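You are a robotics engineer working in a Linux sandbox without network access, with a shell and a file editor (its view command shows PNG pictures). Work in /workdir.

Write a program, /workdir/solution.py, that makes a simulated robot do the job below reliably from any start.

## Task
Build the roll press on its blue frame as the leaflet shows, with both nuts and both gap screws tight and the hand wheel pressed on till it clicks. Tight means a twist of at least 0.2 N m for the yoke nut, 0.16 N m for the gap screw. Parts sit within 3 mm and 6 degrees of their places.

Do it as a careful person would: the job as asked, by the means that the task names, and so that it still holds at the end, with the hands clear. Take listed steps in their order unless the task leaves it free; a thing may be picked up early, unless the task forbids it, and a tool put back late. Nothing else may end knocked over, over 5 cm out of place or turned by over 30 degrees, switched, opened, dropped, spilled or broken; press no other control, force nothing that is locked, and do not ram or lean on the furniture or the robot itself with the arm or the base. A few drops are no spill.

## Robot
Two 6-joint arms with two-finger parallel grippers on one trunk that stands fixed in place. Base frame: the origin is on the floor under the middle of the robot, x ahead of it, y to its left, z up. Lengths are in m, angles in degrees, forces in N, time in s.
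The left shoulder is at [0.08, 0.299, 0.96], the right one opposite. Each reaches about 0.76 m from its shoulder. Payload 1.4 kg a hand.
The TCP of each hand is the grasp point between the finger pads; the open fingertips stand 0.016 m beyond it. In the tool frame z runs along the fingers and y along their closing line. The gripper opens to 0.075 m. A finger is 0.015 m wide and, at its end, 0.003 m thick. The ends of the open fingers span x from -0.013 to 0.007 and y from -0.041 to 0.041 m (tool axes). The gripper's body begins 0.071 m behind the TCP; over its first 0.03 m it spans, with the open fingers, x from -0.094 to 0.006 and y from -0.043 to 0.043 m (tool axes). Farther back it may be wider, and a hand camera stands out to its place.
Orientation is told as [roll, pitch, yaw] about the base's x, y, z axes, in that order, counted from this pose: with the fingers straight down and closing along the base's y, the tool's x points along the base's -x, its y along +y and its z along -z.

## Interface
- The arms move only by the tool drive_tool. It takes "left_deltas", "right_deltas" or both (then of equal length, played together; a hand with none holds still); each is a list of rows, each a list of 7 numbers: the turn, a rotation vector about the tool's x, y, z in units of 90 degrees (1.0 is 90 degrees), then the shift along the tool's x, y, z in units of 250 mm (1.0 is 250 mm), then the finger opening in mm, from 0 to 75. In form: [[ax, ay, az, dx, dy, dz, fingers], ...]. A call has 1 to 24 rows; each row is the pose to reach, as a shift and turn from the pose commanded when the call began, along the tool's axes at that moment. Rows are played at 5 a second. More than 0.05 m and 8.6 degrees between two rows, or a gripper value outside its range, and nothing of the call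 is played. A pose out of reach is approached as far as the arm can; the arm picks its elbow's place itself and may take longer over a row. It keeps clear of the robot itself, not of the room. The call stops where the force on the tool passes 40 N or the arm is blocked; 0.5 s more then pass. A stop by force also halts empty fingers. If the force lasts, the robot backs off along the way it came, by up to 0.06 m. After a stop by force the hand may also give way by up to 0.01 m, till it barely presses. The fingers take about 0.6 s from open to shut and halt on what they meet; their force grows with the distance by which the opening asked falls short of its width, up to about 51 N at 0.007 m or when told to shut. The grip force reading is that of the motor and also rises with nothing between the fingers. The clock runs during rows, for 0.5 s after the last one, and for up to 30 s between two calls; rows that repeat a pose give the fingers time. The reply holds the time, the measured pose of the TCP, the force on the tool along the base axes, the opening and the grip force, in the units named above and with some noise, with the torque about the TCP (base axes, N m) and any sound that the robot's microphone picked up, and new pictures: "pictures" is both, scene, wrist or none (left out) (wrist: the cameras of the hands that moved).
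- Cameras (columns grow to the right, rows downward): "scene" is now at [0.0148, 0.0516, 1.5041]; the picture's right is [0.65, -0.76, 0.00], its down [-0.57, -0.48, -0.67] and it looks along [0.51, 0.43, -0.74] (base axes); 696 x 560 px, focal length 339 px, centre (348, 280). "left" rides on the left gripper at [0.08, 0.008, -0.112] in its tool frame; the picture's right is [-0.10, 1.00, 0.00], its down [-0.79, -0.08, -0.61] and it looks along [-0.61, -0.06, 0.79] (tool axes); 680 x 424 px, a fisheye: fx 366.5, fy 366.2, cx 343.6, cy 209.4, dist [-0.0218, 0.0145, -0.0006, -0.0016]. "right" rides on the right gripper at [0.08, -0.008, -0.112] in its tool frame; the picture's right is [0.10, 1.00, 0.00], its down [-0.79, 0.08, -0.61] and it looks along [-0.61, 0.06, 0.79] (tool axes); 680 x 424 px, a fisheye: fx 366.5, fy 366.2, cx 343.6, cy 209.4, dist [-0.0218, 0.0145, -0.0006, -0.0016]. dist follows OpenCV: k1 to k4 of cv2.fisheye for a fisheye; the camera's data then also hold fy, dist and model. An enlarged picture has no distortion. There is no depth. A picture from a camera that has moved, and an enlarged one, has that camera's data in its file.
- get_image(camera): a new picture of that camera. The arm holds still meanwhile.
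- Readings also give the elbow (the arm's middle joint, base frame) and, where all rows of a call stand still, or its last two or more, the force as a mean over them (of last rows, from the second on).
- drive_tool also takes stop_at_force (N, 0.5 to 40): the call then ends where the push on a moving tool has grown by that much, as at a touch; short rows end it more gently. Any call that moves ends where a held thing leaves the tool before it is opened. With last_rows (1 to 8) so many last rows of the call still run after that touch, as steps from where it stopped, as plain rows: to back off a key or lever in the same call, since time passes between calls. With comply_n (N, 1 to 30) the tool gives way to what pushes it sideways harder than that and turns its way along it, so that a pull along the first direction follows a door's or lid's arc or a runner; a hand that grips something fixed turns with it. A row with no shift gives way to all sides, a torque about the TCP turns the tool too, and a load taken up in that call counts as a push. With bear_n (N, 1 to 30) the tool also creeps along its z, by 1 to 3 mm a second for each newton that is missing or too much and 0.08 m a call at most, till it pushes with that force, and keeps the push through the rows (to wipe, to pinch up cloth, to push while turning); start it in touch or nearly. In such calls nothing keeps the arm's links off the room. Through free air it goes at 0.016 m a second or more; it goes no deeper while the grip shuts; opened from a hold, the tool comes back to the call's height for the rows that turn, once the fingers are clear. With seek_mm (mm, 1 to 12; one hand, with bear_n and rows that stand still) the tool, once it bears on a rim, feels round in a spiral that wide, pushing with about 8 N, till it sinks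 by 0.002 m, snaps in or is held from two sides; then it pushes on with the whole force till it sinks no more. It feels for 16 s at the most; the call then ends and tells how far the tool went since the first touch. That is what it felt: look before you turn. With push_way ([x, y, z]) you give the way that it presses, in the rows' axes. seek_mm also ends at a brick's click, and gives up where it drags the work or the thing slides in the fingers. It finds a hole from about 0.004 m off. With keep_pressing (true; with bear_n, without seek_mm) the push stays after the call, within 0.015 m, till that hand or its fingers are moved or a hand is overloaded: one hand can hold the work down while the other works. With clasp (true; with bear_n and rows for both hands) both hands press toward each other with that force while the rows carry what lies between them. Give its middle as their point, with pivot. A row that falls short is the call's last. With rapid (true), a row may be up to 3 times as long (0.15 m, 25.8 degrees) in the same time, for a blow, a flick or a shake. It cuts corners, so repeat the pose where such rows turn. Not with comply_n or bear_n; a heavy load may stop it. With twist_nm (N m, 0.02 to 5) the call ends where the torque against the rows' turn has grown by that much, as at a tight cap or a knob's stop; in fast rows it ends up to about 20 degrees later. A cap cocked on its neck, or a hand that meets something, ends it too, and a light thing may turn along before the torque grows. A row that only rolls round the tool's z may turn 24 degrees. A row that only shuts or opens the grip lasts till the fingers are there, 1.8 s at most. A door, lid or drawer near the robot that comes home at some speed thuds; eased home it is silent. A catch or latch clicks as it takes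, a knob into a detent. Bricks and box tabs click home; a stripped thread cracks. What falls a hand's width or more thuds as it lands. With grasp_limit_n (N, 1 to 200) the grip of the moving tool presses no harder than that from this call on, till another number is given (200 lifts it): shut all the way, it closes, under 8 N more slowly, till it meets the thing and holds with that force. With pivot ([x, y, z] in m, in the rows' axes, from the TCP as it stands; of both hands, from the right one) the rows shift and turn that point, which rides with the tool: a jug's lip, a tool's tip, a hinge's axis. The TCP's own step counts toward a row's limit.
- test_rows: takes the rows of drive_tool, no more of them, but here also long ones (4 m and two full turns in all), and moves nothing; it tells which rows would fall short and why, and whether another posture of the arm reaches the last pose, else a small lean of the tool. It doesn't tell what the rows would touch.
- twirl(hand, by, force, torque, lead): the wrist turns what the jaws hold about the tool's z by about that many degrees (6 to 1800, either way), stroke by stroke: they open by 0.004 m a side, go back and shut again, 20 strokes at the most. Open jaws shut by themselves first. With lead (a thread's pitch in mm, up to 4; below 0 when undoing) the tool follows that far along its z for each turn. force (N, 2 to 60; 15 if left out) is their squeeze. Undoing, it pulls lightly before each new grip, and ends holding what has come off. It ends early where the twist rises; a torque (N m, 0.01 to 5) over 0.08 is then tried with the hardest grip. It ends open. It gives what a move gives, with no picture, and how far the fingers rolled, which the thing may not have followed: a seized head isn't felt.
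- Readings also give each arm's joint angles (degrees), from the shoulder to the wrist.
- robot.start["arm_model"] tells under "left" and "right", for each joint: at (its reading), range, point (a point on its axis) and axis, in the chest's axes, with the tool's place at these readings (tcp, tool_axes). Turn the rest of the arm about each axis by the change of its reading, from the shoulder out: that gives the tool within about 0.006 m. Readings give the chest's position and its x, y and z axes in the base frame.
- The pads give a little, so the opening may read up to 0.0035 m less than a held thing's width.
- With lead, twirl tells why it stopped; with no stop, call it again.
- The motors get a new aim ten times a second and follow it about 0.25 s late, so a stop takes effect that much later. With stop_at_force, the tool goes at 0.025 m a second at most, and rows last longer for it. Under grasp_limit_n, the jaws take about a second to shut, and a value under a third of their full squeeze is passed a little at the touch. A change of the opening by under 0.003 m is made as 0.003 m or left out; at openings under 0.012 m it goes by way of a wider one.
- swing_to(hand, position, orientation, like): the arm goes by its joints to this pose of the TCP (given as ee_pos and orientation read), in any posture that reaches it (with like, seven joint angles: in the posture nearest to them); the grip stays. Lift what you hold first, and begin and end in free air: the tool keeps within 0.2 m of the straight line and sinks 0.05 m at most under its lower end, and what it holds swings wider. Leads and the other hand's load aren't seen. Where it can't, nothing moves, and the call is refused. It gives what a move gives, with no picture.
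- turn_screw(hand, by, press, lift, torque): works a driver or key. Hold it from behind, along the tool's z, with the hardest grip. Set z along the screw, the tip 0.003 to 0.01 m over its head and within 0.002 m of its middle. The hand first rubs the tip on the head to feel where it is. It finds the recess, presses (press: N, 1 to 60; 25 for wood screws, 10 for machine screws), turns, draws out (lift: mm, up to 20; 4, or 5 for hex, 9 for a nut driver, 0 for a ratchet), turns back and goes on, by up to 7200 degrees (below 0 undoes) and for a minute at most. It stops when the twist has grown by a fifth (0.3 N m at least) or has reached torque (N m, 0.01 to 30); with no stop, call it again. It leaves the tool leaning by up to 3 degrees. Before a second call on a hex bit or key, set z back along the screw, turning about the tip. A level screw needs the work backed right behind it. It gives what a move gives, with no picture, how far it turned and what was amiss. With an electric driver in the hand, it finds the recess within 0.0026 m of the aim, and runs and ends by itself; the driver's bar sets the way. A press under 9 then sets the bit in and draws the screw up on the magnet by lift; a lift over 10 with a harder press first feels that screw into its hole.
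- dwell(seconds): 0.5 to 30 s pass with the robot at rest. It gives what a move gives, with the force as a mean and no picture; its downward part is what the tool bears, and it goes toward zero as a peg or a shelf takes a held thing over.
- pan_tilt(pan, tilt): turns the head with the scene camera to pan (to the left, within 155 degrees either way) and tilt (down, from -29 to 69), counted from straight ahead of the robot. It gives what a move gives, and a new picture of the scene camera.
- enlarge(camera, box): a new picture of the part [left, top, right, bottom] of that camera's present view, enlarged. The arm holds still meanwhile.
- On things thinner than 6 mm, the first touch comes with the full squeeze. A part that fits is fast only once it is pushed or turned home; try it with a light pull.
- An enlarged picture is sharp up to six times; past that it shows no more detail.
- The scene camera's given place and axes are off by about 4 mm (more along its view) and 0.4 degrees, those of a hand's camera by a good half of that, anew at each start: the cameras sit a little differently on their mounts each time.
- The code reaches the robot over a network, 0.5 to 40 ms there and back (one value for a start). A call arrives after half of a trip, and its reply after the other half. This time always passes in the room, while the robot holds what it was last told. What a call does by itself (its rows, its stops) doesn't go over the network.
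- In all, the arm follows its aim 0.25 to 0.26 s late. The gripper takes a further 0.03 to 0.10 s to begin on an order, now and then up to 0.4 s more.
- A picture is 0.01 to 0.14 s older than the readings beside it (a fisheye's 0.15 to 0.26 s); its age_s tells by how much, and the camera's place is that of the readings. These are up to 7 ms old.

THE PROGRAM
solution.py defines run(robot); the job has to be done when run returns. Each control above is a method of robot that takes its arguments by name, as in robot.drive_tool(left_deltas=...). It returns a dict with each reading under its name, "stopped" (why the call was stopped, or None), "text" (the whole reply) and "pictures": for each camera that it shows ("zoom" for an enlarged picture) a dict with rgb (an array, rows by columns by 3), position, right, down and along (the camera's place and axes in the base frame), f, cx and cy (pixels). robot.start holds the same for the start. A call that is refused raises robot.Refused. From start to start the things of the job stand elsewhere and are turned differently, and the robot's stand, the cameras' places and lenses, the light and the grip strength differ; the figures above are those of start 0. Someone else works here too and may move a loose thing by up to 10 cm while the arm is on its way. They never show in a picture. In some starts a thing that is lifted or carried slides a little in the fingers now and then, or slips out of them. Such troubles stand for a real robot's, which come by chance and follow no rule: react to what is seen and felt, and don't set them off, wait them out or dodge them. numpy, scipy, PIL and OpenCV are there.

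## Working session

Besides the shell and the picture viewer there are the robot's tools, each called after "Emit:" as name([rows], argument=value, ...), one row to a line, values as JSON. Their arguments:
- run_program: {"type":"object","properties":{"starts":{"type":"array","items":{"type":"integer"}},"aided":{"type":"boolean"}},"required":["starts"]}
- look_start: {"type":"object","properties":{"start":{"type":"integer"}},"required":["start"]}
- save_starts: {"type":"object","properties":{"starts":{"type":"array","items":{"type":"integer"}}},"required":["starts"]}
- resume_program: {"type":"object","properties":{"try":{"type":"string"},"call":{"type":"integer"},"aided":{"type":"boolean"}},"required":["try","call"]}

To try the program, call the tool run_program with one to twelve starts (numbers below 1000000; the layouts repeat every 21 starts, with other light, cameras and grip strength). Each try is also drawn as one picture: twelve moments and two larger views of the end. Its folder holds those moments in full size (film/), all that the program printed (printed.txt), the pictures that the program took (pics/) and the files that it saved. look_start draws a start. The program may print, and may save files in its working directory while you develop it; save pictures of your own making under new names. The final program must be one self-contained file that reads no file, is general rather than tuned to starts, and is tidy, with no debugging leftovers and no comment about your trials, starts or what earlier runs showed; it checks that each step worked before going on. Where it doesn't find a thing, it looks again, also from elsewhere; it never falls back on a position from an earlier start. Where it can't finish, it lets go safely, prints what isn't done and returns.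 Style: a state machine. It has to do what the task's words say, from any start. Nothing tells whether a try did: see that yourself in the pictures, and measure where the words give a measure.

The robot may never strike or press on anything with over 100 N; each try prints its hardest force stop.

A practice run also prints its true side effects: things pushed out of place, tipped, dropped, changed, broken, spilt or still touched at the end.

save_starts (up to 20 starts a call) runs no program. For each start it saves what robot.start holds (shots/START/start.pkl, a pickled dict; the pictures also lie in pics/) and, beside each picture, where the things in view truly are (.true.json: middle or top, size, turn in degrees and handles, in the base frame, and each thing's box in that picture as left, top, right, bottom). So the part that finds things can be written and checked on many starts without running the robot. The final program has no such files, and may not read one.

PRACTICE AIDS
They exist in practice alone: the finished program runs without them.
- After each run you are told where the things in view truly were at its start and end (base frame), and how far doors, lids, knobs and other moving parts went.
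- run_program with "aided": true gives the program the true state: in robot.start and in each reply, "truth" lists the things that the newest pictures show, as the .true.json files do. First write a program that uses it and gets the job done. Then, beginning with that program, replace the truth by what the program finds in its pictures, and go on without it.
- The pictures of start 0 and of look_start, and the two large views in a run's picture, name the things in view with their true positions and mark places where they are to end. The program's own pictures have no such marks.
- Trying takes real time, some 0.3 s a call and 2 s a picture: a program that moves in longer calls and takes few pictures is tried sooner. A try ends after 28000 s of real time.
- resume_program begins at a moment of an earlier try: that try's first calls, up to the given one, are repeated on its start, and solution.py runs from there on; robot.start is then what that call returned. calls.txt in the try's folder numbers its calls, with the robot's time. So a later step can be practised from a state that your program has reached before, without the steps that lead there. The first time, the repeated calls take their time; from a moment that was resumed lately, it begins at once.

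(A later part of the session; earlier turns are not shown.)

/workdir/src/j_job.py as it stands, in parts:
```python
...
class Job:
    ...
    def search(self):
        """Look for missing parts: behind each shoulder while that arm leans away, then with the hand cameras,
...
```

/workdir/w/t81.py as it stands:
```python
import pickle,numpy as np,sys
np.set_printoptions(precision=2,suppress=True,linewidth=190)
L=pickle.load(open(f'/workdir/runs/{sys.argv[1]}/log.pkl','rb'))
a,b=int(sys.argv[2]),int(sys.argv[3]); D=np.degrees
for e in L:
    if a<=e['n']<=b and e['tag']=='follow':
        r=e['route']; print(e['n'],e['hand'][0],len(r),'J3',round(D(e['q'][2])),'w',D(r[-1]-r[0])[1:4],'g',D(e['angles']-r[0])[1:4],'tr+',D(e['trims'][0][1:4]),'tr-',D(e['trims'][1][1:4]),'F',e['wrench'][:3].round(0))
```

View /workdir/w/m1.png

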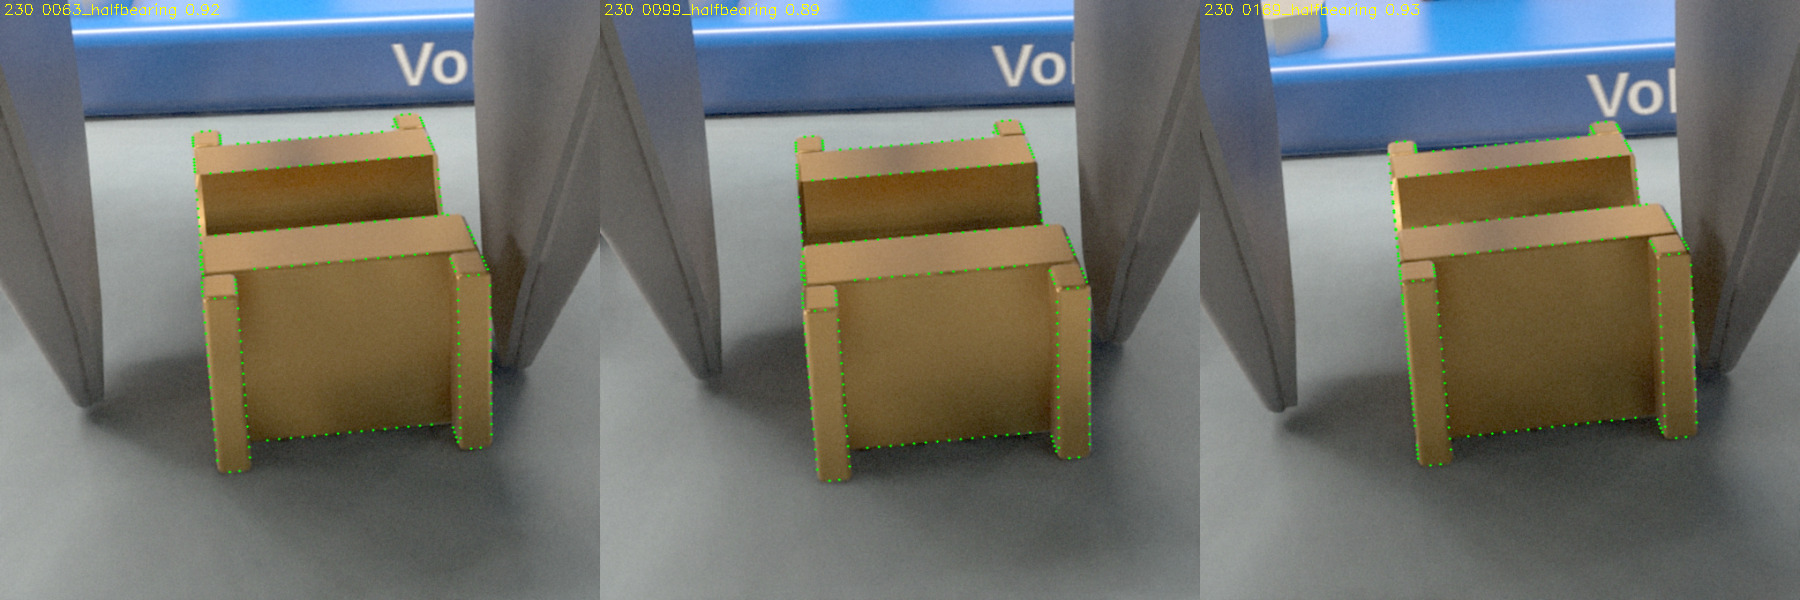

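```bash
cd /workdir && export OMP_NUM_THREADS=1; for s in 223 228 229; do echo "--- $s"; sed -n '/== choose rear feed/,/held up/p' runs/045_start$s/notes.txt | grep -v "locate\|settled\|poor" | cut -c1-135 | head -44; done
```

```text
--- 223
[876 1984s] == choose rear feed table
[876 1984s] plan rear feed table rear  (8.6, [('r', 215)], 16) [ 0.76 -0.11 -0.64] [ 0.77  0.   -0.64] 4.286
[876 1984s] == pick rear feed table
[880 1990s] part feed table 0.68 [ 0.18 -1.4  -0.08  0.01  0.2   0.46]
[883 1994s] part feed table 0.36 [1.77 0.78 0.   0.06 0.22 0.51]
[886 1998s] width 53.1 54.0
[887 2000s] == carry rear feed table
[892 2006s] held 0.68 87 [-1.77 -0.54 -0.04  0.09  1.14 -0.29]
[895 2010s] == insert rear feed table
[941 2059s] dive [-0.9   0.25  6.64  0.84 -1.24  0.25] 2.968 [ 0.18 -0.01 -0.33]
[979 2099s] dive [-0.77 -0.07  7.58  0.89 -1.73  0.47] 2.028 [-1.43 -0.93 -0.73]
[1017 2138s] dive [-0.47 -0.    8.38  0.92 -2.18  0.24] 1.237 [-1.93 -1.36 -0.82]
[1060 2185s] dive [-1.81 -0.43 10.39  0.27 -2.59  0.53] -0.771 [ 0.28  0.68 -1.56]
[1064 2189s] held 0.57 32 [-0.44  0.27  1.43  0.19  0.2   0.04]
[1108 2237s] dive [-0.73  0.57  8.44  0.2  -1.06  0.18] 1.164 [-3.29 -2.13 -0.74]
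[1150 2281s] dive [ 0.79 -0.35  8.16  0.84 -2.2   0.46] 1.457 [-0.93 -0.19 -1.09]
[1203 2338s] dive [ 2.04 -0.06  9.66  1.32 -2.85  0.46] -0.03 [-2.22 -0.58  0.52]
[1207 2344s] held 0.58 28 [-0.17 -0.16  0.48 -0.2   0.09 -0.04]
[1236 2375s] dive [-0.48  0.19  9.9   0.49 -0.63  0.21] -0.297 [2.72 1.99 1.96]
[1274 2416s] dive [ 3.52 -0.02  7.91  1.04 -1.86  0.33] 1.699 [0.41 1.53 1.06]
[1322 2468s] dive [-3.66  1.84  9.97  2.22 -1.47  1.71] -0.351 [-1.37  0.54 -0.4 ]
[1322 2468s] TROUBLE the rear feed table does not go in
[1322 2468s] == recover rear feed table
[1322 2468s] == put_back rear feed table
[1323 2471s] == carry rear feed table
[1325 2474s] STOPPED drive_tool stopped in row 8 (right hand): the arm was blocked (hand on something outside); the commanded pose is n
[1327 2477s] STOPPED drive_tool stopped in row 9 (right hand): the arm was blocked (hand on something outside); the commanded pose is n
[1331 2487s] STOPPED drive_tool stopped in row 8 (right hand): the arm was blocked (hand on something outside); the commanded pose is n
[1334 2499s] TROUBLE the arm is held up on its way
--- 228
[944 2094s] == choose rear feed table
[944 2094s] plan rear feed table rear  (8.4, [('r', 215)], 20) [ 0.77 -0.02 -0.64] [ 0.77  0.   -0.64] 4.286
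[944 2094s] == pick rear feed table
[948 2102s] part feed table 0.8 [-0.18 -1.18 -0.1   0.14  0.25  0.34]
[952 2106s] part feed table 0.68 [-0.32  2.43 -0.07  0.07 -0.04 -0.53]
[955 2110s] width 52.8 54.0
[956 2112s] == carry rear feed table
[961 2120s] held 0.89 71 [ 0.86 -0.42 -0.   -0.48  0.32  0.22]
[963 2123s] == insert rear feed table
[978 2138s] dive [ 2.44 -0.82 18.2   0.04 -0.36 -0.25] -8.597 [-3.74 -1.89 -0.44]
[998 2158s] dive [-0.44 -1.76  7.03  0.1   0.49  0.42] 2.573 [0.58 0.55 0.24]
[1027 2189s] dive [ 8.04  4.31 25.76  1.7  -1.65  0.8 ] -16.14 [-1.06 -0.73 -0.2 ]
[1057 2220s] dive [-0.01  0.67 12.76  1.27  0.51  0.14] -3.155 [-0.66 -0.39 -0.34]
[1061 2225s] held 0.08 6 [-0.34  0.59 -0.12  0.06  0.13  0.04]
[1062 2225s] held 0.46 65 [ 15.4    1.16   7.53   0.25 -22.8   -0.53]
[1062 2225s] revised [ -1.37   1.21  -1.08  -0.07 -22.9   -0.28] None
[1062 2225s] TROUBLE the rear feed table has slid in the fingers
[1062 2225s] == recover rear feed table
[1062 2225s] == put_back rear feed table
[1063 2227s] == carry rear feed table
[1066 2234s] == lay_down rear feed table
[1068 2235s] held 0.38 66 [-0.58 -0.77  6.5   0.    2.42 -0.03]
[1074 2245s] == choose rear feed table
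[1074 2245s] plan rear feed table rear  (8.6, [('r', 216)], 21) [ 0.78 -0.03 -0.63] [ 0.78  0.   -0.63] 7.5
[1074 2245s] == pick rear feed table
[1078 2250s] part feed table 0.83 [12.03  0.19 -0.12  0.02  0.34  0.08]
[1082 2255s] part feed table 0.68 [ 0.26  0.05 -0.07  0.07 -0.03 -0.17]
[1084 2258s] width 52.8 54.0
[1085 2260s] == carry rear feed table
[1090 2267s] held 0.65 78 [ 0.29  0.06  0.29 -0.07 -1.36  0.  ]
[1095 2274s] == insert rear feed table
[1107 2286s] dive [-0.07  0.25  9.73 -0.01 -0.23  0.32] -0.128 [ 1.17  0.84 -0.09]
[1121 2300s] dive [ 0.19  0.48  8.81  0.21 -0.48  0.12] 0.79 [0.07 0.28 0.11]
[1133 2311s] dive [ 1.41 -0.48  9.73 -0.19 -0.82  0.63] -0.131 [-2.25 -1.37  0.14]
[1145 2324s] dive [-1.44  0.24  9.24  0.42 -0.11  0.  ] 0.359 [ 0.48  0.02 -0.64]
[1149 2329s] held 0.62 33 [-0.11 -0.38  2.77  0.15  0.34  0.04]
[1160 2340s] dive [ 0.02  1.03 11.04 -0.39  0.02  0.08] -1.443 [-1.67 -1.4  -0.86]
[1170 2350s] dive [ 1.51  0.28 13.41 -0.72 -0.34  0.02] -3.807 [-3.25 -2.33 -0.63]
[1177 2357s] dive [ 4.08  0.53 13.05 -0.63 -0.95 -0.28] -3.447 [-2.33 -1.92 -0.62]
[1181 2362s] held 0.63 28 [-0.07 -0.44  0.29 -0.56  0.04 -0.07]
[1192 2372s] dive [-1.08  0.7  13.17 -0.3   0.42  0.27] -3.567 [-0.61 -0.56  0.41]
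[1201 2380s] dive [ 4.87  0.67 13.16 -0.48 -1.14  0.07] -3.559 [ 0.15 -0.03  0.74]
[1219 2399s] dive [-2.54  1.1  13.1   0.35  0.56 -0.22] -3.502 [-2.04 -1.26  0.32]
[1219 2399s] TROUBLE the rear feed table does not go in
--- 229
[1104 2193s] == choose rear feed table
[1104 2193s] plan rear feed table rear  (8.2, [('r', 215)], 14) [ 0.68  0.36 -0.64] [ 0.77  0.   -0.64] 4.286
[1104 2193s] == pick rear feed table
[1108 2200s] part feed table 0.85 [ 1.3   0.08 -0.07 -0.23 -0.18  0.66]
[1113 2206s] part feed table 0.66 [-0.51 -1.87  0.03 -0.09 -0.18  0.1 ]
[1117 2211s] width 52.8 54.0
[1118 2213s] == carry rear feed table
[1124 2221s] held 0.73 106 [-1.49 -0.12 -0.13 -0.34  0.    0.13]
[1127 2225s] == insert rear feed table
[1187 2290s] dive [-1.3   0.07 11.52  0.41 -0.26 -0.01] -1.918 [-3.1  -2.28 -0.67]
[1241 2348s] dive [-1.68 -0.24  7.97  0.63 -1.75  0.92] 1.635 [1.59 0.9  1.07]
[1296 2408s] dive [ 1.49  0.49 14.35  0.98 -3.61  0.66] -4.706 [-3.13 -2.03 -0.67]
[1346 2462s] dive [ 1.28  0.72  7.74  0.57 -3.62  0.16] 1.901 [ 0.44 -0.34 -0.3 ]
[1350 2467s] held 0.52 47 [ 0.46  0.11 -0.18  0.26 -0.78  0.07]
[1400 2519s] dive [ 8.61  4.34 20.52  0.98 -2.08 -0.64] -10.902 [-0.35 -0.59 -0.22]
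[1455 2579s] dive [ 9.01  3.41 29.68  1.36 -3.83  0.02] -20.032 [-3.93 -2.25 -0.27]
[1500 2627s] dive [ 3.32 -0.39  5.78 -0.65 -1.26  0.17] 3.829 [-0.68 -0.19 -0.88]
[1500 2627s] == lower rear feed table
[1500 2627s] lowered [ 3.32 -0.39  5.78 -0.65 -1.26  0.17] 4.286 [-0.68 -0.19 -0.88]
[1500 2627s] == release rear feed table
[1504 2632s] SHORT right hand out of reach, approached as far as the arm can: row 1 (row 1: the arm is stretched; short by 0.011 m and 
[1506 2634s] == inspect rear feed table
[1509 2635s] check rear feed table 0.0 0 [0. 0. 0. 0. 0. 0.] 0.0 0.0
[1513 2646s] check rear feed table 0.7 48 [-0.   -0.3   2.89  0.39 -0.01  0.05] 0.18 0.25
[1518 2656s] check rear feed table 0.1 0 [ 0.    0.    9.03  0.   -0.    0.  ] 0.0 0.1
[1518 2656s] == choose rear feed table
[1518 2656s] plan rear feed table rear  (8.4, [('r', 215)], 37) [ 0.66 -0.39 -0.64] [ 0.77  0.   -0.64] 4.286
[1518 2656s] == pick rear feed table
[1522 2665s] part feed table 0.73 [ 0.46 -1.76 -0.04  0.12  0.04  0.35]
[1527 2670s] part feed table 0.75 [-0.2   0.91 -0.14  0.16 -0.03 -0.29]
[1531 2676s] width 52.8 54.0
[1532 2678s] == carry rear feed table
[1537 2685s] held 0.58 74 [-0.88 -0.49  0.37 -0.39  0.15 -0.08]
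[1540 2689s] == insert rear feed table
[1626 2782s] TROUBLE the rear feed table cannot be lined up
[1626 2782s] == recover rear feed table
[1626 2782s] == put_back rear feed table
[1627 2784s] == carry rear feed table
[1630 2792s] == lay_down rear feed table
[1632 2792s] held 0.28 49 [ 0.54 -0.57  2.94  0.16 -1.84  0.22]
[1633 2792s] held 0.47 82 [2.56 0.17 6.98 0.28 0.92 0.19]
[1638 2802s] == choose rear feed table
[1638 2802s] plan rear feed table rear  (6.7, [('l', 212)], 28) [ 0.73  0.   -0.68] [ 0.73  0.   -0.68] 0.0
[1638 2802s] == pick rear feed table
```

```bash
cd /workdir && export OMP_NUM_THREADS=1; cat > w/t87.py <<'E'
# rear table: per run, stats of the first insert
import pickle,numpy as np,glob,re,sys
np.set_printoptions(precision=1,suppress=True,linewidth=190)
D=np.degrees
for r in sorted(sum([glob.glob(f'/workdir/runs/{a}*') for a in sys.argv[1:]],[])):
    txt=open(r+'/notes.txt').read().splitlines()
    i=[k for k,l in enumerate(txt) if l.endswith('== insert rear feed table')]
    if not i: continue
    j=[k for k in range(i[0]+1,len(txt)) if '] ==' in txt[k]][0]
    a,b=[int(txt[k][1:].split()[0]) for k in (i[0],j)]
    L=[e for e in pickle.load(open(r+'/log.pkl','rb')) if a<=e['n']<=b and e['tag']=='follow']
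    J3=np.array([D(e['q'][2]) for e in L]); g=np.array([D(e['angles']-e['route'][-1])[2] for e in L])
    plan=[l for l in txt[:i[0]] if ' plan ' in l][-1]
    print(r[-3:],re.search(r"\('(.)', (\d+)\)\]",plan).group(0),'calls',b-a,'dives',sum('] dive' in l for l in txt[i[0]:j]),'J3 mean %.0f min %.0f max %.0f'%(J3.mean(),J3.min(),J3.max()),'dJ3 mean %.2f sd %.2f'%(g.mean(),g.std()),'lens',L[0]['state'][9:12]*1e3,'base',L[0]['state'][:3]*1e3,txt[j].split('==')[1][:8])
E
python3 w/t87.py 038 043 045
```

```text
202 ('r', 216)] calls 61 dives 1 J3 mean 60 min 31 max 74 dJ3 mean -0.21 sd 0.51 lens [-0.1  0.9 -1.7] base [ 7.4 -4.4 -0.4]  recover
203 ('l', 215)] calls 9 dives 1 J3 mean 39 min 36 max 40 dJ3 mean 0.06 sd 0.14 lens [0.7 0.2 4.3] base [-0.2  4.9  0. ]  lower r
204 ('l', 216)] calls 8 dives 0 J3 mean 38 min 29 max 40 dJ3 mean 0.27 sd 0.76 lens [ 2.8  0.3 -2.2] base [ 0.3  2.  -4.9]  recover
207 ('r', 216)] calls 35 dives 0 J3 mean 35 min 31 max 39 dJ3 mean -0.40 sd 1.18 lens [ 0.5 -1.1 -2.5] base [ 4.9 -3.6  7.7]  recover
209 ('l', 214)] calls 5 dives 0 J3 mean 41 min 39 max 42 dJ3 mean 0.38 sd 0.35 lens [-0.   2.4  1.5] base [ 6.5 -3.5 -7.8]  recover
212 ('r', 216)] calls 11 dives 1 J3 mean 38 min 35 max 39 dJ3 mean -0.82 sd 0.76 lens [-1.9  1.9  3.7] base [11.4 -6.  -1.1]  lower r
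215 ('l', 216)] calls 10 dives 1 J3 mean 40 min 35 max 42 dJ3 mean -0.01 sd 0.07 lens [ 1.7  0.5 -0.6] base [-5.6 -7.6  6.4]  lower r
216 ('l', 211)] calls 77 dives 2 J3 mean 45 min 41 max 50 dJ3 mean 0.14 sd 0.56 lens [-2.1  2.2 -3.2] base [ 16.9  -5.1 -19.2]  lower r
217 ('r', 216)] calls 18 dives 1 J3 mean 40 min 26 max 43 dJ3 mean 0.14 sd 0.64 lens [ 1.6  0.3 -2.4] base [14.3 -1.4 -8.2]  lower r
219 ('r', 215)] calls 20 dives 1 J3 mean 44 min 37 max 45 dJ3 mean -0.04 sd 0.47 lens [0.2 2.2 1.2] base [17.9 -3.9 -0.9]  lower r
220 ('l', 214)] calls 10 dives 1 J3 mean 41 min 36 max 42 dJ3 mean 0.19 sd 0.30 lens [-0.4  1.8 -0.7] base [ 0.7 -1.2 -4.6]  lower r
221 ('r', 216)] calls 37 dives 3 J3 mean 42 min 34 max 44 dJ3 mean -0.10 sd 0.45 lens [-0.6  0.7 -1.4] base [10.  -4.9  3.3]  lower r
231 ('l', 201)] calls 10 dives 1 J3 mean 112 min 110 max 113 dJ3 mean 0.13 sd 0.24 lens [ 0.4  1.1 -1.8] base [-2.2  2.7 -1.8]  lower r
222 ('l', 214)] calls 9 dives 1 J3 mean 34 min 32 max 39 dJ3 mean -0.17 sd 0.87 lens [-1.8  0.1  1.4] base [-6.9 -3.1  0.5]  lower r
223 ('r', 215)] calls 427 dives 10 J3 mean 36 min 23 max 42 dJ3 mean 0.18 sd 0.56 lens [-0.5  0.4 -1.7] base [ 7.7 -6.7 -1.4]  recover
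224 ('l', 213)] calls 48 dives 1 J3 mean 35 min 21 max 40 dJ3 mean 0.21 sd 1.35 lens [ 2.4  1.5 -3.6] base [3.5 8.5 1.5]  lower r
225 ('r', 216)] calls 10 dives 1 J3 mean 34 min 33 max 40 dJ3 mean -0.02 sd 0.11 lens [ 1.   0.3 -0.8] base [ 5.  -0.8  0.7]  lower r
226 ('l', 211)] calls 96 dives 2 J3 mean 33 min 24 max 48 dJ3 mean 0.20 sd 0.98 lens [-1.  -0.1 -3.6] base [13.5  4.9 -4.5]  lower r
228 ('r', 215)] calls 99 dives 4 J3 mean 28 min 22 max 37 dJ3 mean -0.02 sd 1.11 lens [ 0.6  0.1 -4.3] base [ 5.6 -0.9 -0.1]  recover
229 ('r', 215)] calls 373 dives 7 J3 mean 37 min 17 max 49 dJ3 mean -0.04 sd 1.45 lens [ 0.8  0.  -5.4] base [ 7.4 -5.8 -1.7]  lower r
234 ('r', 212)] calls 343 dives 7 J3 mean 45 min 31 max 52 dJ3 mean 0.13 sd 0.75 lens [ 0.8 -0.5  0.9] base [18.2  6.5 -1. ]  recover
235 ('r', 216)] calls 10 dives 1 J3 mean 32 min 30 max 36 dJ3 mean 0.09 sd 0.39 lens [2.1 1.7 1.6] base [ 6.7 -0.6 -9.1]  lower r
237 ('l', 210)] calls 217 dives 7 J3 mean 50 min 41 max 54 dJ3 mean 0.13 sd 0.46 lens [-0.3  1.8 -5. ] base [ 17.4  -4.5 -11.4]  lower r
260 ('l', 20)] calls 10 dives 1 J3 mean 70 min 69 max 71 dJ3 mean 0.09 sd 0.28 lens [-0.1  2.5 -4.4] base [ -0.8  -1.5 -13.5]  lower r
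```

```bash
cd /workdir && export OMP_NUM_THREADS=1; python3 w/t81.py 045_start223 895 942 | cut -c1-150; sed -n '/^\[895/,/^\[941/p' runs/045_start223/notes.txt | cut -c1-110
```

```text
895 r 2 J3 31 w [-0.62  0.   -0.27] g [-0.82  0.78 -0.81] tr+ [-0.05 -0.37 -0.16] tr- [-0.43  0.16  0.03] F [-1. -1. -1.]
896 r 4 J3 23 w [ 6.35 -6.94  2.92] g [ 7.07 -7.9   3.3 ] tr+ [-0.05 -0.37 -0.16] tr- [-0.32  0.16  0.28] F [ 3.  0. -1.]
899 r 2 J3 23 w [-0.46  0.93 -0.91] g [-1.66  0.27 -1.2 ] tr+ [-0.17 -0.37 -0.26] tr- [-0.32  0.28  0.28] F [-3. -1.  1.]
901 r 2 J3 26 w [1.26 0.66 0.08] g [ 0.63  3.1  -1.42] tr+ [-0.17 -0.12 -0.26] tr- [-0.07  0.28  0.43] F [ 0.  1. -1.]
902 r 2 J3 26 w [-0.51  0.    0.  ] g [-0.1   0.01  0.12] tr+ [ 0.08 -0.37 -0.01] tr- [-0.07  0.28  0.43] F [ 2.  1. -1.]
903 r 2 J3 26 w [-0.43  0.    0.  ] g [-0.01  0.09  0.  ] tr+ [ 0.08 -0.37 -0.01] tr- [-0.28  0.28  0.43] F [2. 2. 1.]
904 r 2 J3 27 w [-0.45  0.   -0.14] g [-0.    0.27 -0.45] tr+ [ 0.08 -0.37 -0.01] tr- [-0.54  0.28  0.43] F [3. 4. 0.]
905 r 2 J3 27 w [-0.58  0.    0.11] g [-0.12 -0.05  0.28] tr+ [ 0.08 -0.37 -0.01] tr- [-0.82  0.28  0.59] F [3. 2. 0.]
906 r 2 J3 28 w [-0.44  0.   -0.14] g [-0.19  1.28 -1.34] tr+ [ 0.08 -0.37 -0.1 ] tr- [-1.05  0.28  0.59] F [ 2.  3. -0.]
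907 r 2 J3 28 w [-0.84  0.    0.37] g [-1.5   0.3   0.31] tr+ [ 0.08 -0.37 -0.1 ] tr- [-1.17  0.28  0.84] F [-3. -2. -1.]
908 r 2 J3 28 w [ 0.52  0.   -0.13] g [ 0.88 -0.5   0.29] tr+ [ 0.08 -0.37 -0.07] tr- [-0.92  0.28  0.84] F [ 0.  1. -0.]
911 r 2 J3 28 w [ 0.    0.   -0.24] g [-0.05  0.36 -0.21] tr+ [-0.1  -0.37 -0.07] tr- [-0.92  0.28  0.63] F [-1. -1. -1.]
912 r 2 J3 29 w [-0.2   0.   -0.26] g [-0.47  1.03 -0.37] tr+ [-0.1  -0.37 -0.07] tr- [-0.92  0.28  0.62] F [ 3.  3. -2.]
913 r 2 J3 30 w [-0.21  0.   -0.58] g [-0.76  1.07 -0.91] tr+ [-0.1  -0.37 -0.07] tr- [-0.79  0.28  0.67] F [-0.  0. -2.]
914 r 2 J3 30 w [ 0.    0.   -0.36] g [ 0.07  0.12 -0.11] tr+ [-0.1  -0.37 -0.07] tr- [-0.54  0.28  0.83] F [-2.  0. -0.]
915 r 2 J3 31 w [ 0.    0.   -0.35] g [ 0.08  0.32 -0.28] tr+ [-0.1  -0.37 -0.07] tr- [-0.54  0.28  0.71] F [ 1.  1. -1.]
916 r 2 J3 31 w [-0.28  0.   -0.3 ] g [-0.07  0.08 -0.03] tr+ [-0.1  -0.37 -0.07] tr- [-0.54  0.28  0.67] F [ 1.  1. -2.]
917 r 2 J3 31 w [-0.25  0.   -0.31] g [ 0.19  0.7  -0.99] tr+ [-0.1  -0.37 -0.07] tr- [-0.65  0.28  0.49] F [4. 2. 2.]
918 r 2 J3 32 w [-0.76  0.    0.19] g [-1.4   0.42  0.21] tr+ [-0.1  -0.37 -0.07] tr- [-0.87  0.28  0.74] F [-1. -0. -0.]
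919 r 2 J3 32 w [ 0.44  0.   -0.3 ] g [ 0.86 -0.03  0.  ] tr+ [-0.1  -0.37 -0.08] tr- [-0.62  0.28  0.74] F [ 1.  1. -1.]
920 r 2 J3 32 w [-0.4   0.   -0.31] g [-1.39  0.47 -0.57] tr+ [-0.32 -0.37 -0.08] tr- [-0.62  0.28  0.53] F [-3. -2. -1.]
923 r 2 J3 32 w [0.81 0.   0.  ] g [ 0.44 -0.28  0.11] tr+ [-0.32 -0.37 -0.08] tr- [-0.37  0.28  0.66] F [ 1.  1. -1.]
924 r 2 J3 32 w [0.52 0.   0.  ] g [ 0.63  0.42 -0.04] tr+ [-0.13 -0.37 -0.08] tr- [-0.37  0.28  0.66] F [-1. -0. -2.]
925 r 2 J3 33 w [-0.31  0.   -0.23] g [-0.18  0.36 -0.06] tr+ [-0.19 -0.37 -0.08] tr- [-0.37  0.28  0.66] F [ 3.  3. -1.]
926 r 2 J3 33 w [-0.29  0.   -0.43] g [-0.22  0.82 -0.85] tr+ [-0.19 -0.37 -0.08] tr- [-0.43  0.28  0.58] F [-1.  1. -1.]
927 r 2 J3 34 w [-0.44  0.   -0.15] g [ 0.    0.21 -0.17] tr+ [-0.19 -0.37 -0.08] tr- [-0.46  0.28  0.79] F [ 2.  1. -0.]
928 r 2 J3 34 w [-0.54  0.   -0.15] g [-0.87  0.49 -0.13] tr+ [-0.19 -0.37 -0.08] tr- [-0.73  0.28  0.8 ] F [ 1.  1. -1.]
929 r 2 J3 35 w [ 0.11  0.   -0.34] g [ 0.06  0.32 -0.46] tr+ [-0.19 -0.37 -0.08] tr- [-0.57  0.28  0.79] F [ 2.  2. -0.]
932 r 2 J3 35 w [-0.19  0.    0.  ] g [-0.21  0.84 -0.13] tr+ [-0.16 -0.37 -0.08] tr- [-0.57  0.28  0.85] F [-0.  0. -1.]
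933 r 2 J3 36 w [-0.33  0.   -0.55] g [-0.68  0.98 -0.73] tr+ [-0.16 -0.37 -0.08] tr- [-0.55  0.28  0.85] F [-1. -1. -2.]
934 r 2 J3 36 w [ 0.    0.   -0.56] g [ 0.05 -0.09  0.07] tr+ [-0.16 -0.37 -0.08] tr- [-0.38  0.28  0.94] F [ 1. -0. -1.]
935 r 2 J3 36 w [ 0.    0.   -0.55] g [-0.04  0.09 -0.36] tr+ [-0.16 -0.37 -0.08] tr- [-0.38  0.28  0.69] F [-0. -0. -1.]
936 r 2 J3 36 w [ 0.    0.   -0.25] g [ 0.05 -0.11  0.04] tr+ [-0.16 -0.37 -0.08] tr- [-0.38  0.28  0.6 ] F [-0.  1. -0.]
937 r 2 J3 36 w [ 0.    0.   -0.21] g [-0.01 -0.   -0.  ] tr+ [-0.16 -0.37 -0.08] tr- [-0.38  0.28  0.4 ] F [ 2.  1. -1.]
938 r 2 J3 36 w [0.9 0.  0. ] g [ 0.5   0.23 -0.32] tr+ [-0.16 -0.37 -0.08] tr- [-0.38  0.28  0.25] F [ 1.  1. -1.]
942 r 2 J3 37 w [-0.73  0.    0.  ] g [-0.48  0.3   0.01] tr+ [-0.16 -0.37 -0.08] tr- [-0.38  0.28  0.25] F [ 2.  2. -1.]
[895 2010s]   settled 3 0.41 [ 0.23  0.18  1.98  0.05  0.38 -0.17]
[895 2010s] == insert rear feed table
[898 2013s]   locate 0.54 [-0.12  0.66  0.95 -0.07  0.06 -0.  ] chi 1.6
[908 2025s]   settled 9 0.71 [ 0.71  0.22  1.82 -0.35  0.53 -0.15]
[910 2026s]   locate 0.57 [ 0.48 -0.18  0.07  0.04 -0.02  0.  ] chi 0.3
[920 2038s]   settled 10 2.42 [-1.42 -1.5  -7.84 -1.11  1.85 -0.37]
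[922 2039s]   locate 0.65 [ 0.31  0.06 -0.53  0.01 -0.04 -0.02] chi 0.7
[929 2048s]   settled 7 1.13 [ 0.73  0.46  1.81 -0.88  1.45  0.13]
[931 2049s]   locate 0.55 [-0.05 -0.52  0.92 -0.01 -0.04 -0.03] chi 3.3
[937 2056s]   settled 6 1.48 [ 1.17  0.59  2.08 -0.77  1.61 -0.29]
[940 2059s]   poor frame 0.299
[941 2059s]   locate 0.36 [-0.29 -0.35 -0.31 -0.11  0.02 -0.05] chi 0.3
```

```bash
cd /workdir && export OMP_NUM_THREADS=1; cat src/d_vision.py
```

```text
# ---------------------------------------------------------------- pictures

class View:
    """A picture with its camera; `T` is the camera's pose in whatever frame the caller works in."""

    def __init__(self, picture, T=None):
        self.rgb = np.ascontiguousarray(picture["rgb"])
        axes = np.array([picture[k] for k in ("right", "down", "along")], float).T
        self.told = pose(picture["position"], Rotation.from_matrix(axes).as_matrix())
        self.T = self.told if T is None else T
        self.f = np.array([picture["f"], picture.get("fy", picture["f"])], float)
        self.centre = np.array([picture["cx"], picture["cy"]], float) - 0.5
        self.dist = picture.get("dist")
        self.extent = np.array(self.rgb.shape[1::-1])
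        self.cache = {}

    def at(self, T):
        other = View.__new__(View)
        other.__dict__.update(self.__dict__, T=T)
        return other

    def project(self, P):
        C = apply(inv(self.T), P)
        if self.dist is None:
            return C[..., :2] / np.maximum(C[..., 2:], 1e-3) * self.f + self.centre
        r = np.maximum(np.linalg.norm(C[..., :2], axis=-1, keepdims=True), 1e-9)
        a = np.arctan2(r, C[..., 2:])
        bent = a * np.polyval(np.r_[np.asarray(self.dist)[::-1], 1], np.minimum(a, 1.4) ** 2)
        return C[..., :2] / r * bent * self.f + self.centre

    def rays(self, uv):
        xy = (np.asarray(uv, float) - self.centre) / self.f
        if self.dist is None:
            return unit(np.concatenate([xy, np.ones_like(xy[..., :1])], -1)) @ self.T[:3, :3].T
        bent = np.maximum(np.linalg.norm(xy, axis=-1, keepdims=True), 1e-9)
        a = bent
        for _ in range(5):
            a = bent / np.polyval(np.r_[np.asarray(self.dist)[::-1], 1], a ** 2)
        return np.concatenate([xy / bent * np.sin(a), np.cos(a)], -1) @ self.T[:3, :3].T

    def on_level(self, uv, z):
        d = self.rays(uv)
        return self.T[:3, 3] + d * (z - self.T[2, 3]) / np.minimum(d[..., 2:], -1e-3)

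    def inside(self, uv, margin=0):
        return ((uv >= margin) & (uv <= self.extent - 1 - margin)).all(-1)

    def smooth(self, blur):
        if blur not in self.cache:
            self.cache[blur] = cv2.GaussianBlur(self.rgb.astype(np.float32), (0, 0), blur)
        return self.cache[blur]


def sample(image, uv):
    flat = uv.reshape(len(uv), -1, 2).astype(np.float32)
    values = cv2.remap(image, flat, None, cv2.INTER_LINEAR, borderMode=cv2.BORDER_REPLICATE)
    return values.reshape(uv.shape[:-1] + image.shape[2:])


def ramp(x, low, high):
    return np.clip((x - low) / (high - low), 0, 1)


def likeness(rgb, colour):
    """How much each pixel looks like the named material, from 0 to 1."""
    r, g, b = np.moveaxis(rgb, -1, 0)
    total = r + g + b + 20
    if colour == "blue":
        return ramp((b - 0.65 * r - 0.35 * g) / total, 0.09, 0.17)
    if colour == "bronze":
        return ramp((r - b) / total, 0.09, 0.17) * ramp(g / (r + 5), 0.33, 0.43)
    if colour == "yellow":
        return ramp((g - b) / total, 0.13, 0.23) * ramp((r - g) / total, -0.04, 0.0)
    if colour == "red":
        return ramp((r - 1.7 * g) / total, 0.03, 0.13) * ramp((g - b) / total, 0.14, 0.09)
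    if colour == "green":
        return ramp((g - 0.75 * r - 0.25 * b) / total, 0.05, 0.1) * ramp((g - b) / total, -0.01, 0.02)
    grey = ramp((np.maximum(np.maximum(r, g), b) - np.minimum(np.minimum(r, g), b)) / total, 0.16, 0.1)
    if colour == "grey":
        return grey
    if colour == "white":
        return grey * ramp(total, 200, 300)
    if colour == "black":
        return grey * ramp(total, 300, 200)
    return np.ones_like(total)


MODEL_ERROR = 0.15 * MM  # how far the shapes may be from the real things


class Fit:
    """A fitted pose with its information matrix and the share of the outline that the pictures confirm."""

    def __init__(self, T, info, share=0.0, merit=0.0, count=0):
        self.T, self.info, self.share, self.merit, self.count = T, info, share, merit, count


def seen_edges(shape, T, view, blockers):
    """The shape's outline in a picture: points, pixels, outward normals, colours, contour flags."""
    eye = view.T[:3, 3]
    P, along, side, colour, contour, index = shape.outline(apply(inv(T), eye))
    world = apply(T, P)
    uv = view.project(world)
    tangent = view.project(apply(T, P + 1e-4 * along)) - uv
    across = view.project(apply(T, P + 1e-4 * side)) - uv
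    keep = view.inside(uv, 4) & (np.linalg.norm(tangent, axis=1) > 0.25 * np.linalg.norm(across, axis=1))
    for other, place, grow in blockers:
        if keep.any():
            back = inv(place)
            keep[keep] = ~other.hides(apply(back, eye), apply(back, world[keep]), grow)
    normal = unit(tangent[:, ::-1] * [1, -1])
    normal *= np.sign((normal * across).sum(1))[:, None]
    return P[keep], uv[keep], normal[keep], colour[keep], contour[keep], index[keep]


def edge_strength(view, uv, normal, colour, contour, reach):
    """The strength of a fitting edge at steps along each normal, and those steps in pixels."""
    pitch = max(0.5, reach / 12)
    steps = np.arange(-np.ceil(reach / pitch) - 4, np.ceil(reach / pitch) + 5) * pitch
    lanes = np.array([-1.5, 0, 1.5])[:, None, None] * max(1, pitch) * (normal[:, ::-1] * [1, -1])[:, None, None, :]
    where = uv[:, None, None, :] + lanes + steps[:, None] * normal[:, None, None, :]
    profile = sample(view.smooth(0.7 if pitch < 1 else 1.5), where).mean(1)
    change = profile[:, 2:] - profile[:, :-2]
    grey = change.mean(-1, keepdims=True)
    level = profile[:, 1:-1].mean(-1) + 40
    strength = np.sqrt(3 * grey[..., 0] ** 2 + 4 * ((change - grey) ** 2).sum(-1)) / level / min(2 * pitch, 2.0)
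    for c in np.unique(colour):
        rows = colour == c
        like = likeness(profile[rows], COLOURS[c])
        strength[rows, 3:-3] *= 0.1 + 0.9 * cv2.blur(like, (3, 1))[:, :-8]
    return strength[:, 3:-3], steps[4:-4]


def nearest_edges(view, uv, normal, colour, contour, reach):
    """For each point the offset of the likeliest edge along its normal, and a weight for it."""
    strength, steps = edge_strength(view, uv, normal, colour, contour, reach)
    mid = strength[:, 1:-1]
    peak = (mid >= strength[:, :-2]) & (mid > strength[:, 2:])
    merit = np.sqrt(mid) * peak * np.exp(-0.5 * (steps[1:-1] / (0.6 * reach)) ** 2)
    k = merit.argmax(1)
    rows = np.arange(len(k))
    a, b, c = (strength[rows, k + i] for i in range(3))
    offset = steps[k + 1] + (steps[1] - steps[0]) * np.clip(0.5 * (a - c) / np.minimum(a - 2 * b + c, -1e-9), -0.5, 0.5)
    weight = ramp(b, 0.03, 0.16) * peak[rows, k] * np.where(contour, 1.0, 0.25)
    return offset, weight


def pixel_slopes(view, T, P, normal):
    """How the points move along their normals with a step of the pose."""
    uv = view.project(apply(T, P))
    J = np.stack([((view.project(apply(T, P + 1e-5 * e)) - uv) * normal).sum(1) * 1e5 for e in np.eye(3)], 1)
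    return np.hstack([J, np.cross(P, J)])


def spread(shift_mm, turn_deg):
    """An information matrix from standard deviations."""
    return np.diag(np.r_[np.broadcast_to(shift_mm, 3) * MM, np.broadcast_to(turn_deg, 3) * DEG] ** -2.0)


def fit_pose(shape, T0, info0, views, blockers=(), reach=8.0, start=None):
    """Lay the shape's outline on the edges in the views, with the prior pose T0; reach is in pixels."""
    T = T0 if start is None else start
    reaches = [r for r in (32, 20, 13, 8, 5) if r < 0.8 * reach]
    for r in [reach] + reaches + [3.0, 2.5]:
        found = []
        for view in views:
            P, uv, normal, colour, contour, _ = seen_edges(shape, T, view, blockers)
            if len(P):
                offset, weight = nearest_edges(view, uv, normal, colour, contour, r)
                rough = np.hypot(1, MODEL_ERROR * view.f[0] / np.linalg.norm(apply(T, P) - view.T[:3, 3], axis=1))
                found.append((pixel_slopes(view, T, P, normal), offset, weight, contour, rough))
        if not found:
            return Fit(T0, info0)
        J, offset, weight, contour, rough = (np.concatenate(x) for x in zip(*found))
        scale = np.maximum(0.6 * rough, r / 5)
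        prior = pose_step(T0, T)
        d = np.zeros(6)
        for k in (2.5, 1.8, 1.3, 1.0, 1.0):
            w = weight / (1 + ((offset - J @ d) / (k * scale)) ** 2) ** 2 / (3 * scale) ** 2
            info = info0 + J.T @ (J * w[:, None])
            d = np.linalg.solve(info, J.T @ (w * offset) - info0 @ prior)
        T = step_pose(T, d)
    agree = np.minimum(weight * np.where(contour, 1, 4) * 1.5, 1) / (1 + ((offset - J @ d) / rough) ** 4)
    share = agree[contour].sum() / (contour.sum() + 5)
    return Fit(T, info, share, agree.sum() / (len(agree) + 10), int(agree[contour].sum()))


def coarse_maps(view, pitch):
    """The picture shrunk by `pitch`: its colours, and the direction and strength of its edges."""
    if ("coarse", pitch) not in view.cache:
        small = cv2.resize(view.smooth(0.7), None, fx=1 / pitch, fy=1 / pitch, interpolation=cv2.INTER_AREA)
        level = cv2.blur(small.mean(-1), (3, 3))[..., None] + 40
        gx, gy = (cv2.Sobel(small, cv2.CV_32F, i, 1 - i) / level for i in (1, 0))
        doubled = cv2.GaussianBlur(np.dstack([(gx * gx - gy * gy).sum(-1), 2 * (gx * gy).sum(-1)]), (0, 0), 0.7)
        doubled /= np.linalg.norm(doubled, axis=-1, keepdims=True) + 0.15
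        colours = np.dstack([likeness(small, colour) for colour in COLOURS])
        view.cache["coarse", pitch] = colours, doubled
    return view.cache["coarse", pitch]


def best_slide(view, things, blockers, reach, pitch, points=90):
    """The shift of the picture, in pixels, that lays the outlines of (shape, pose) best on its edges."""
    found = [seen_edges(shape, T, view, blockers) for shape, T in things]
    uv, normal, colour, contour = (np.concatenate([f[i] for f in found]) for i in (1, 2, 3, 4))
    if contour.sum() < 12:
        return np.zeros(2), 0.0
    pick = np.flatnonzero(contour)
    pick = pick[np.linspace(0, len(pick) - 1, min(points, len(pick))).astype(int)]
    pitch = max(1.0, round(2 * pitch) / 2)
    uv, normal, colour = (uv[pick] + 0.5) / pitch - 0.5, normal[pick], colour[pick, None]
    colours, doubled = coarse_maps(view, pitch)
    steps = np.arange(-int(reach / pitch), int(reach / pitch) + 1)
    grid = np.stack(np.meshgrid(steps, steps), -1).reshape(-1, 2)

    def cells(offset):
        at = np.rint(uv + offset * normal).astype(int)[:, None] + grid
        return np.clip(at[..., 1], 0, len(colours) - 1), np.clip(at[..., 0], 0, colours.shape[1] - 1)

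    wanted = np.c_[normal[:, 0] ** 2 - normal[:, 1] ** 2, 2 * normal[:, 0] * normal[:, 1]]
    edge = np.maximum((doubled[cells(0)] * wanted[:, None]).sum(-1), 0)
    inner, outer = (colours[cells(offset) + (colour,)] for offset in (-1.5, 2))
    merit = ((0.25 + 0.75 * inner) * edge * 0.7 + 0.3 * inner * (1 - outer)).mean(0)
    merit *= 1 - 0.05 * (grid ** 2).sum(1) / max(1, steps[-1] ** 2)
    return grid[merit.argmax()] * pitch, float(merit.max())


def slid(view, T, point, shift):
    """The pose T swung about the camera so that the point appears shifted by so many pixels."""
    at = np.clip(view.project(point), 0, view.extent)
    return turned(T, view.T[:3, 3], np.cross(view.rays(at), view.rays(at + shift)))


def search_pose(shape, T, info, view, blockers, search=0.0, guesses=()):
    """Fit a shape that may lie up to `search` metres beside the pose T, and nearer or farther as the prior allows.
    The guesses are steps from the best fit to poses that look much like it."""
    def worth(fit):
        step = pose_step(T, fit.T)
        return fit.merit - 0.004 * step @ info @ step

    centre = apply(T, np.vstack([shape.middle, seen_edges(shape, T, view, blockers)[0]]).mean(0))
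    ray = centre - view.T[:3, 3]
    scale = view.f[0] / norm(ray)
    fits = [fit_pose(shape, T, info, [view], blockers, 2 * MM * scale)]
    if search > 0:
        along = T[:3, :3].T @ unit(ray)
        step = 1.2 * MM * norm(ray) / shape.size
        count = int(np.clip(2.5 * np.sqrt(along @ np.linalg.inv(info)[:3, :3] @ along) / step, 0, 2) + 0.5)
        pitch = max(search / 16, 0.5 * MM) * scale
        for depth in np.arange(-count, count + 1) * step:
            start = shifted(T, depth * unit(ray))
            start = slid(view, start, centre, best_slide(view, [(shape, start)], blockers, search * scale, pitch)[0])
            fits.append(fit_pose(shape, T, info, [view], blockers, max(3 * pitch, 0.05 * shape.size * scale), start))
    fit = max(fits, key=worth)
    fit = max([fit] + [fit_pose(shape, T, info, [view], blockers, 2 * MM * scale, fit.T @ guess) for guess in guesses], key=worth)
    replay(shape, T, info, view, blockers, search, fit)  # DEV
    return fit
```

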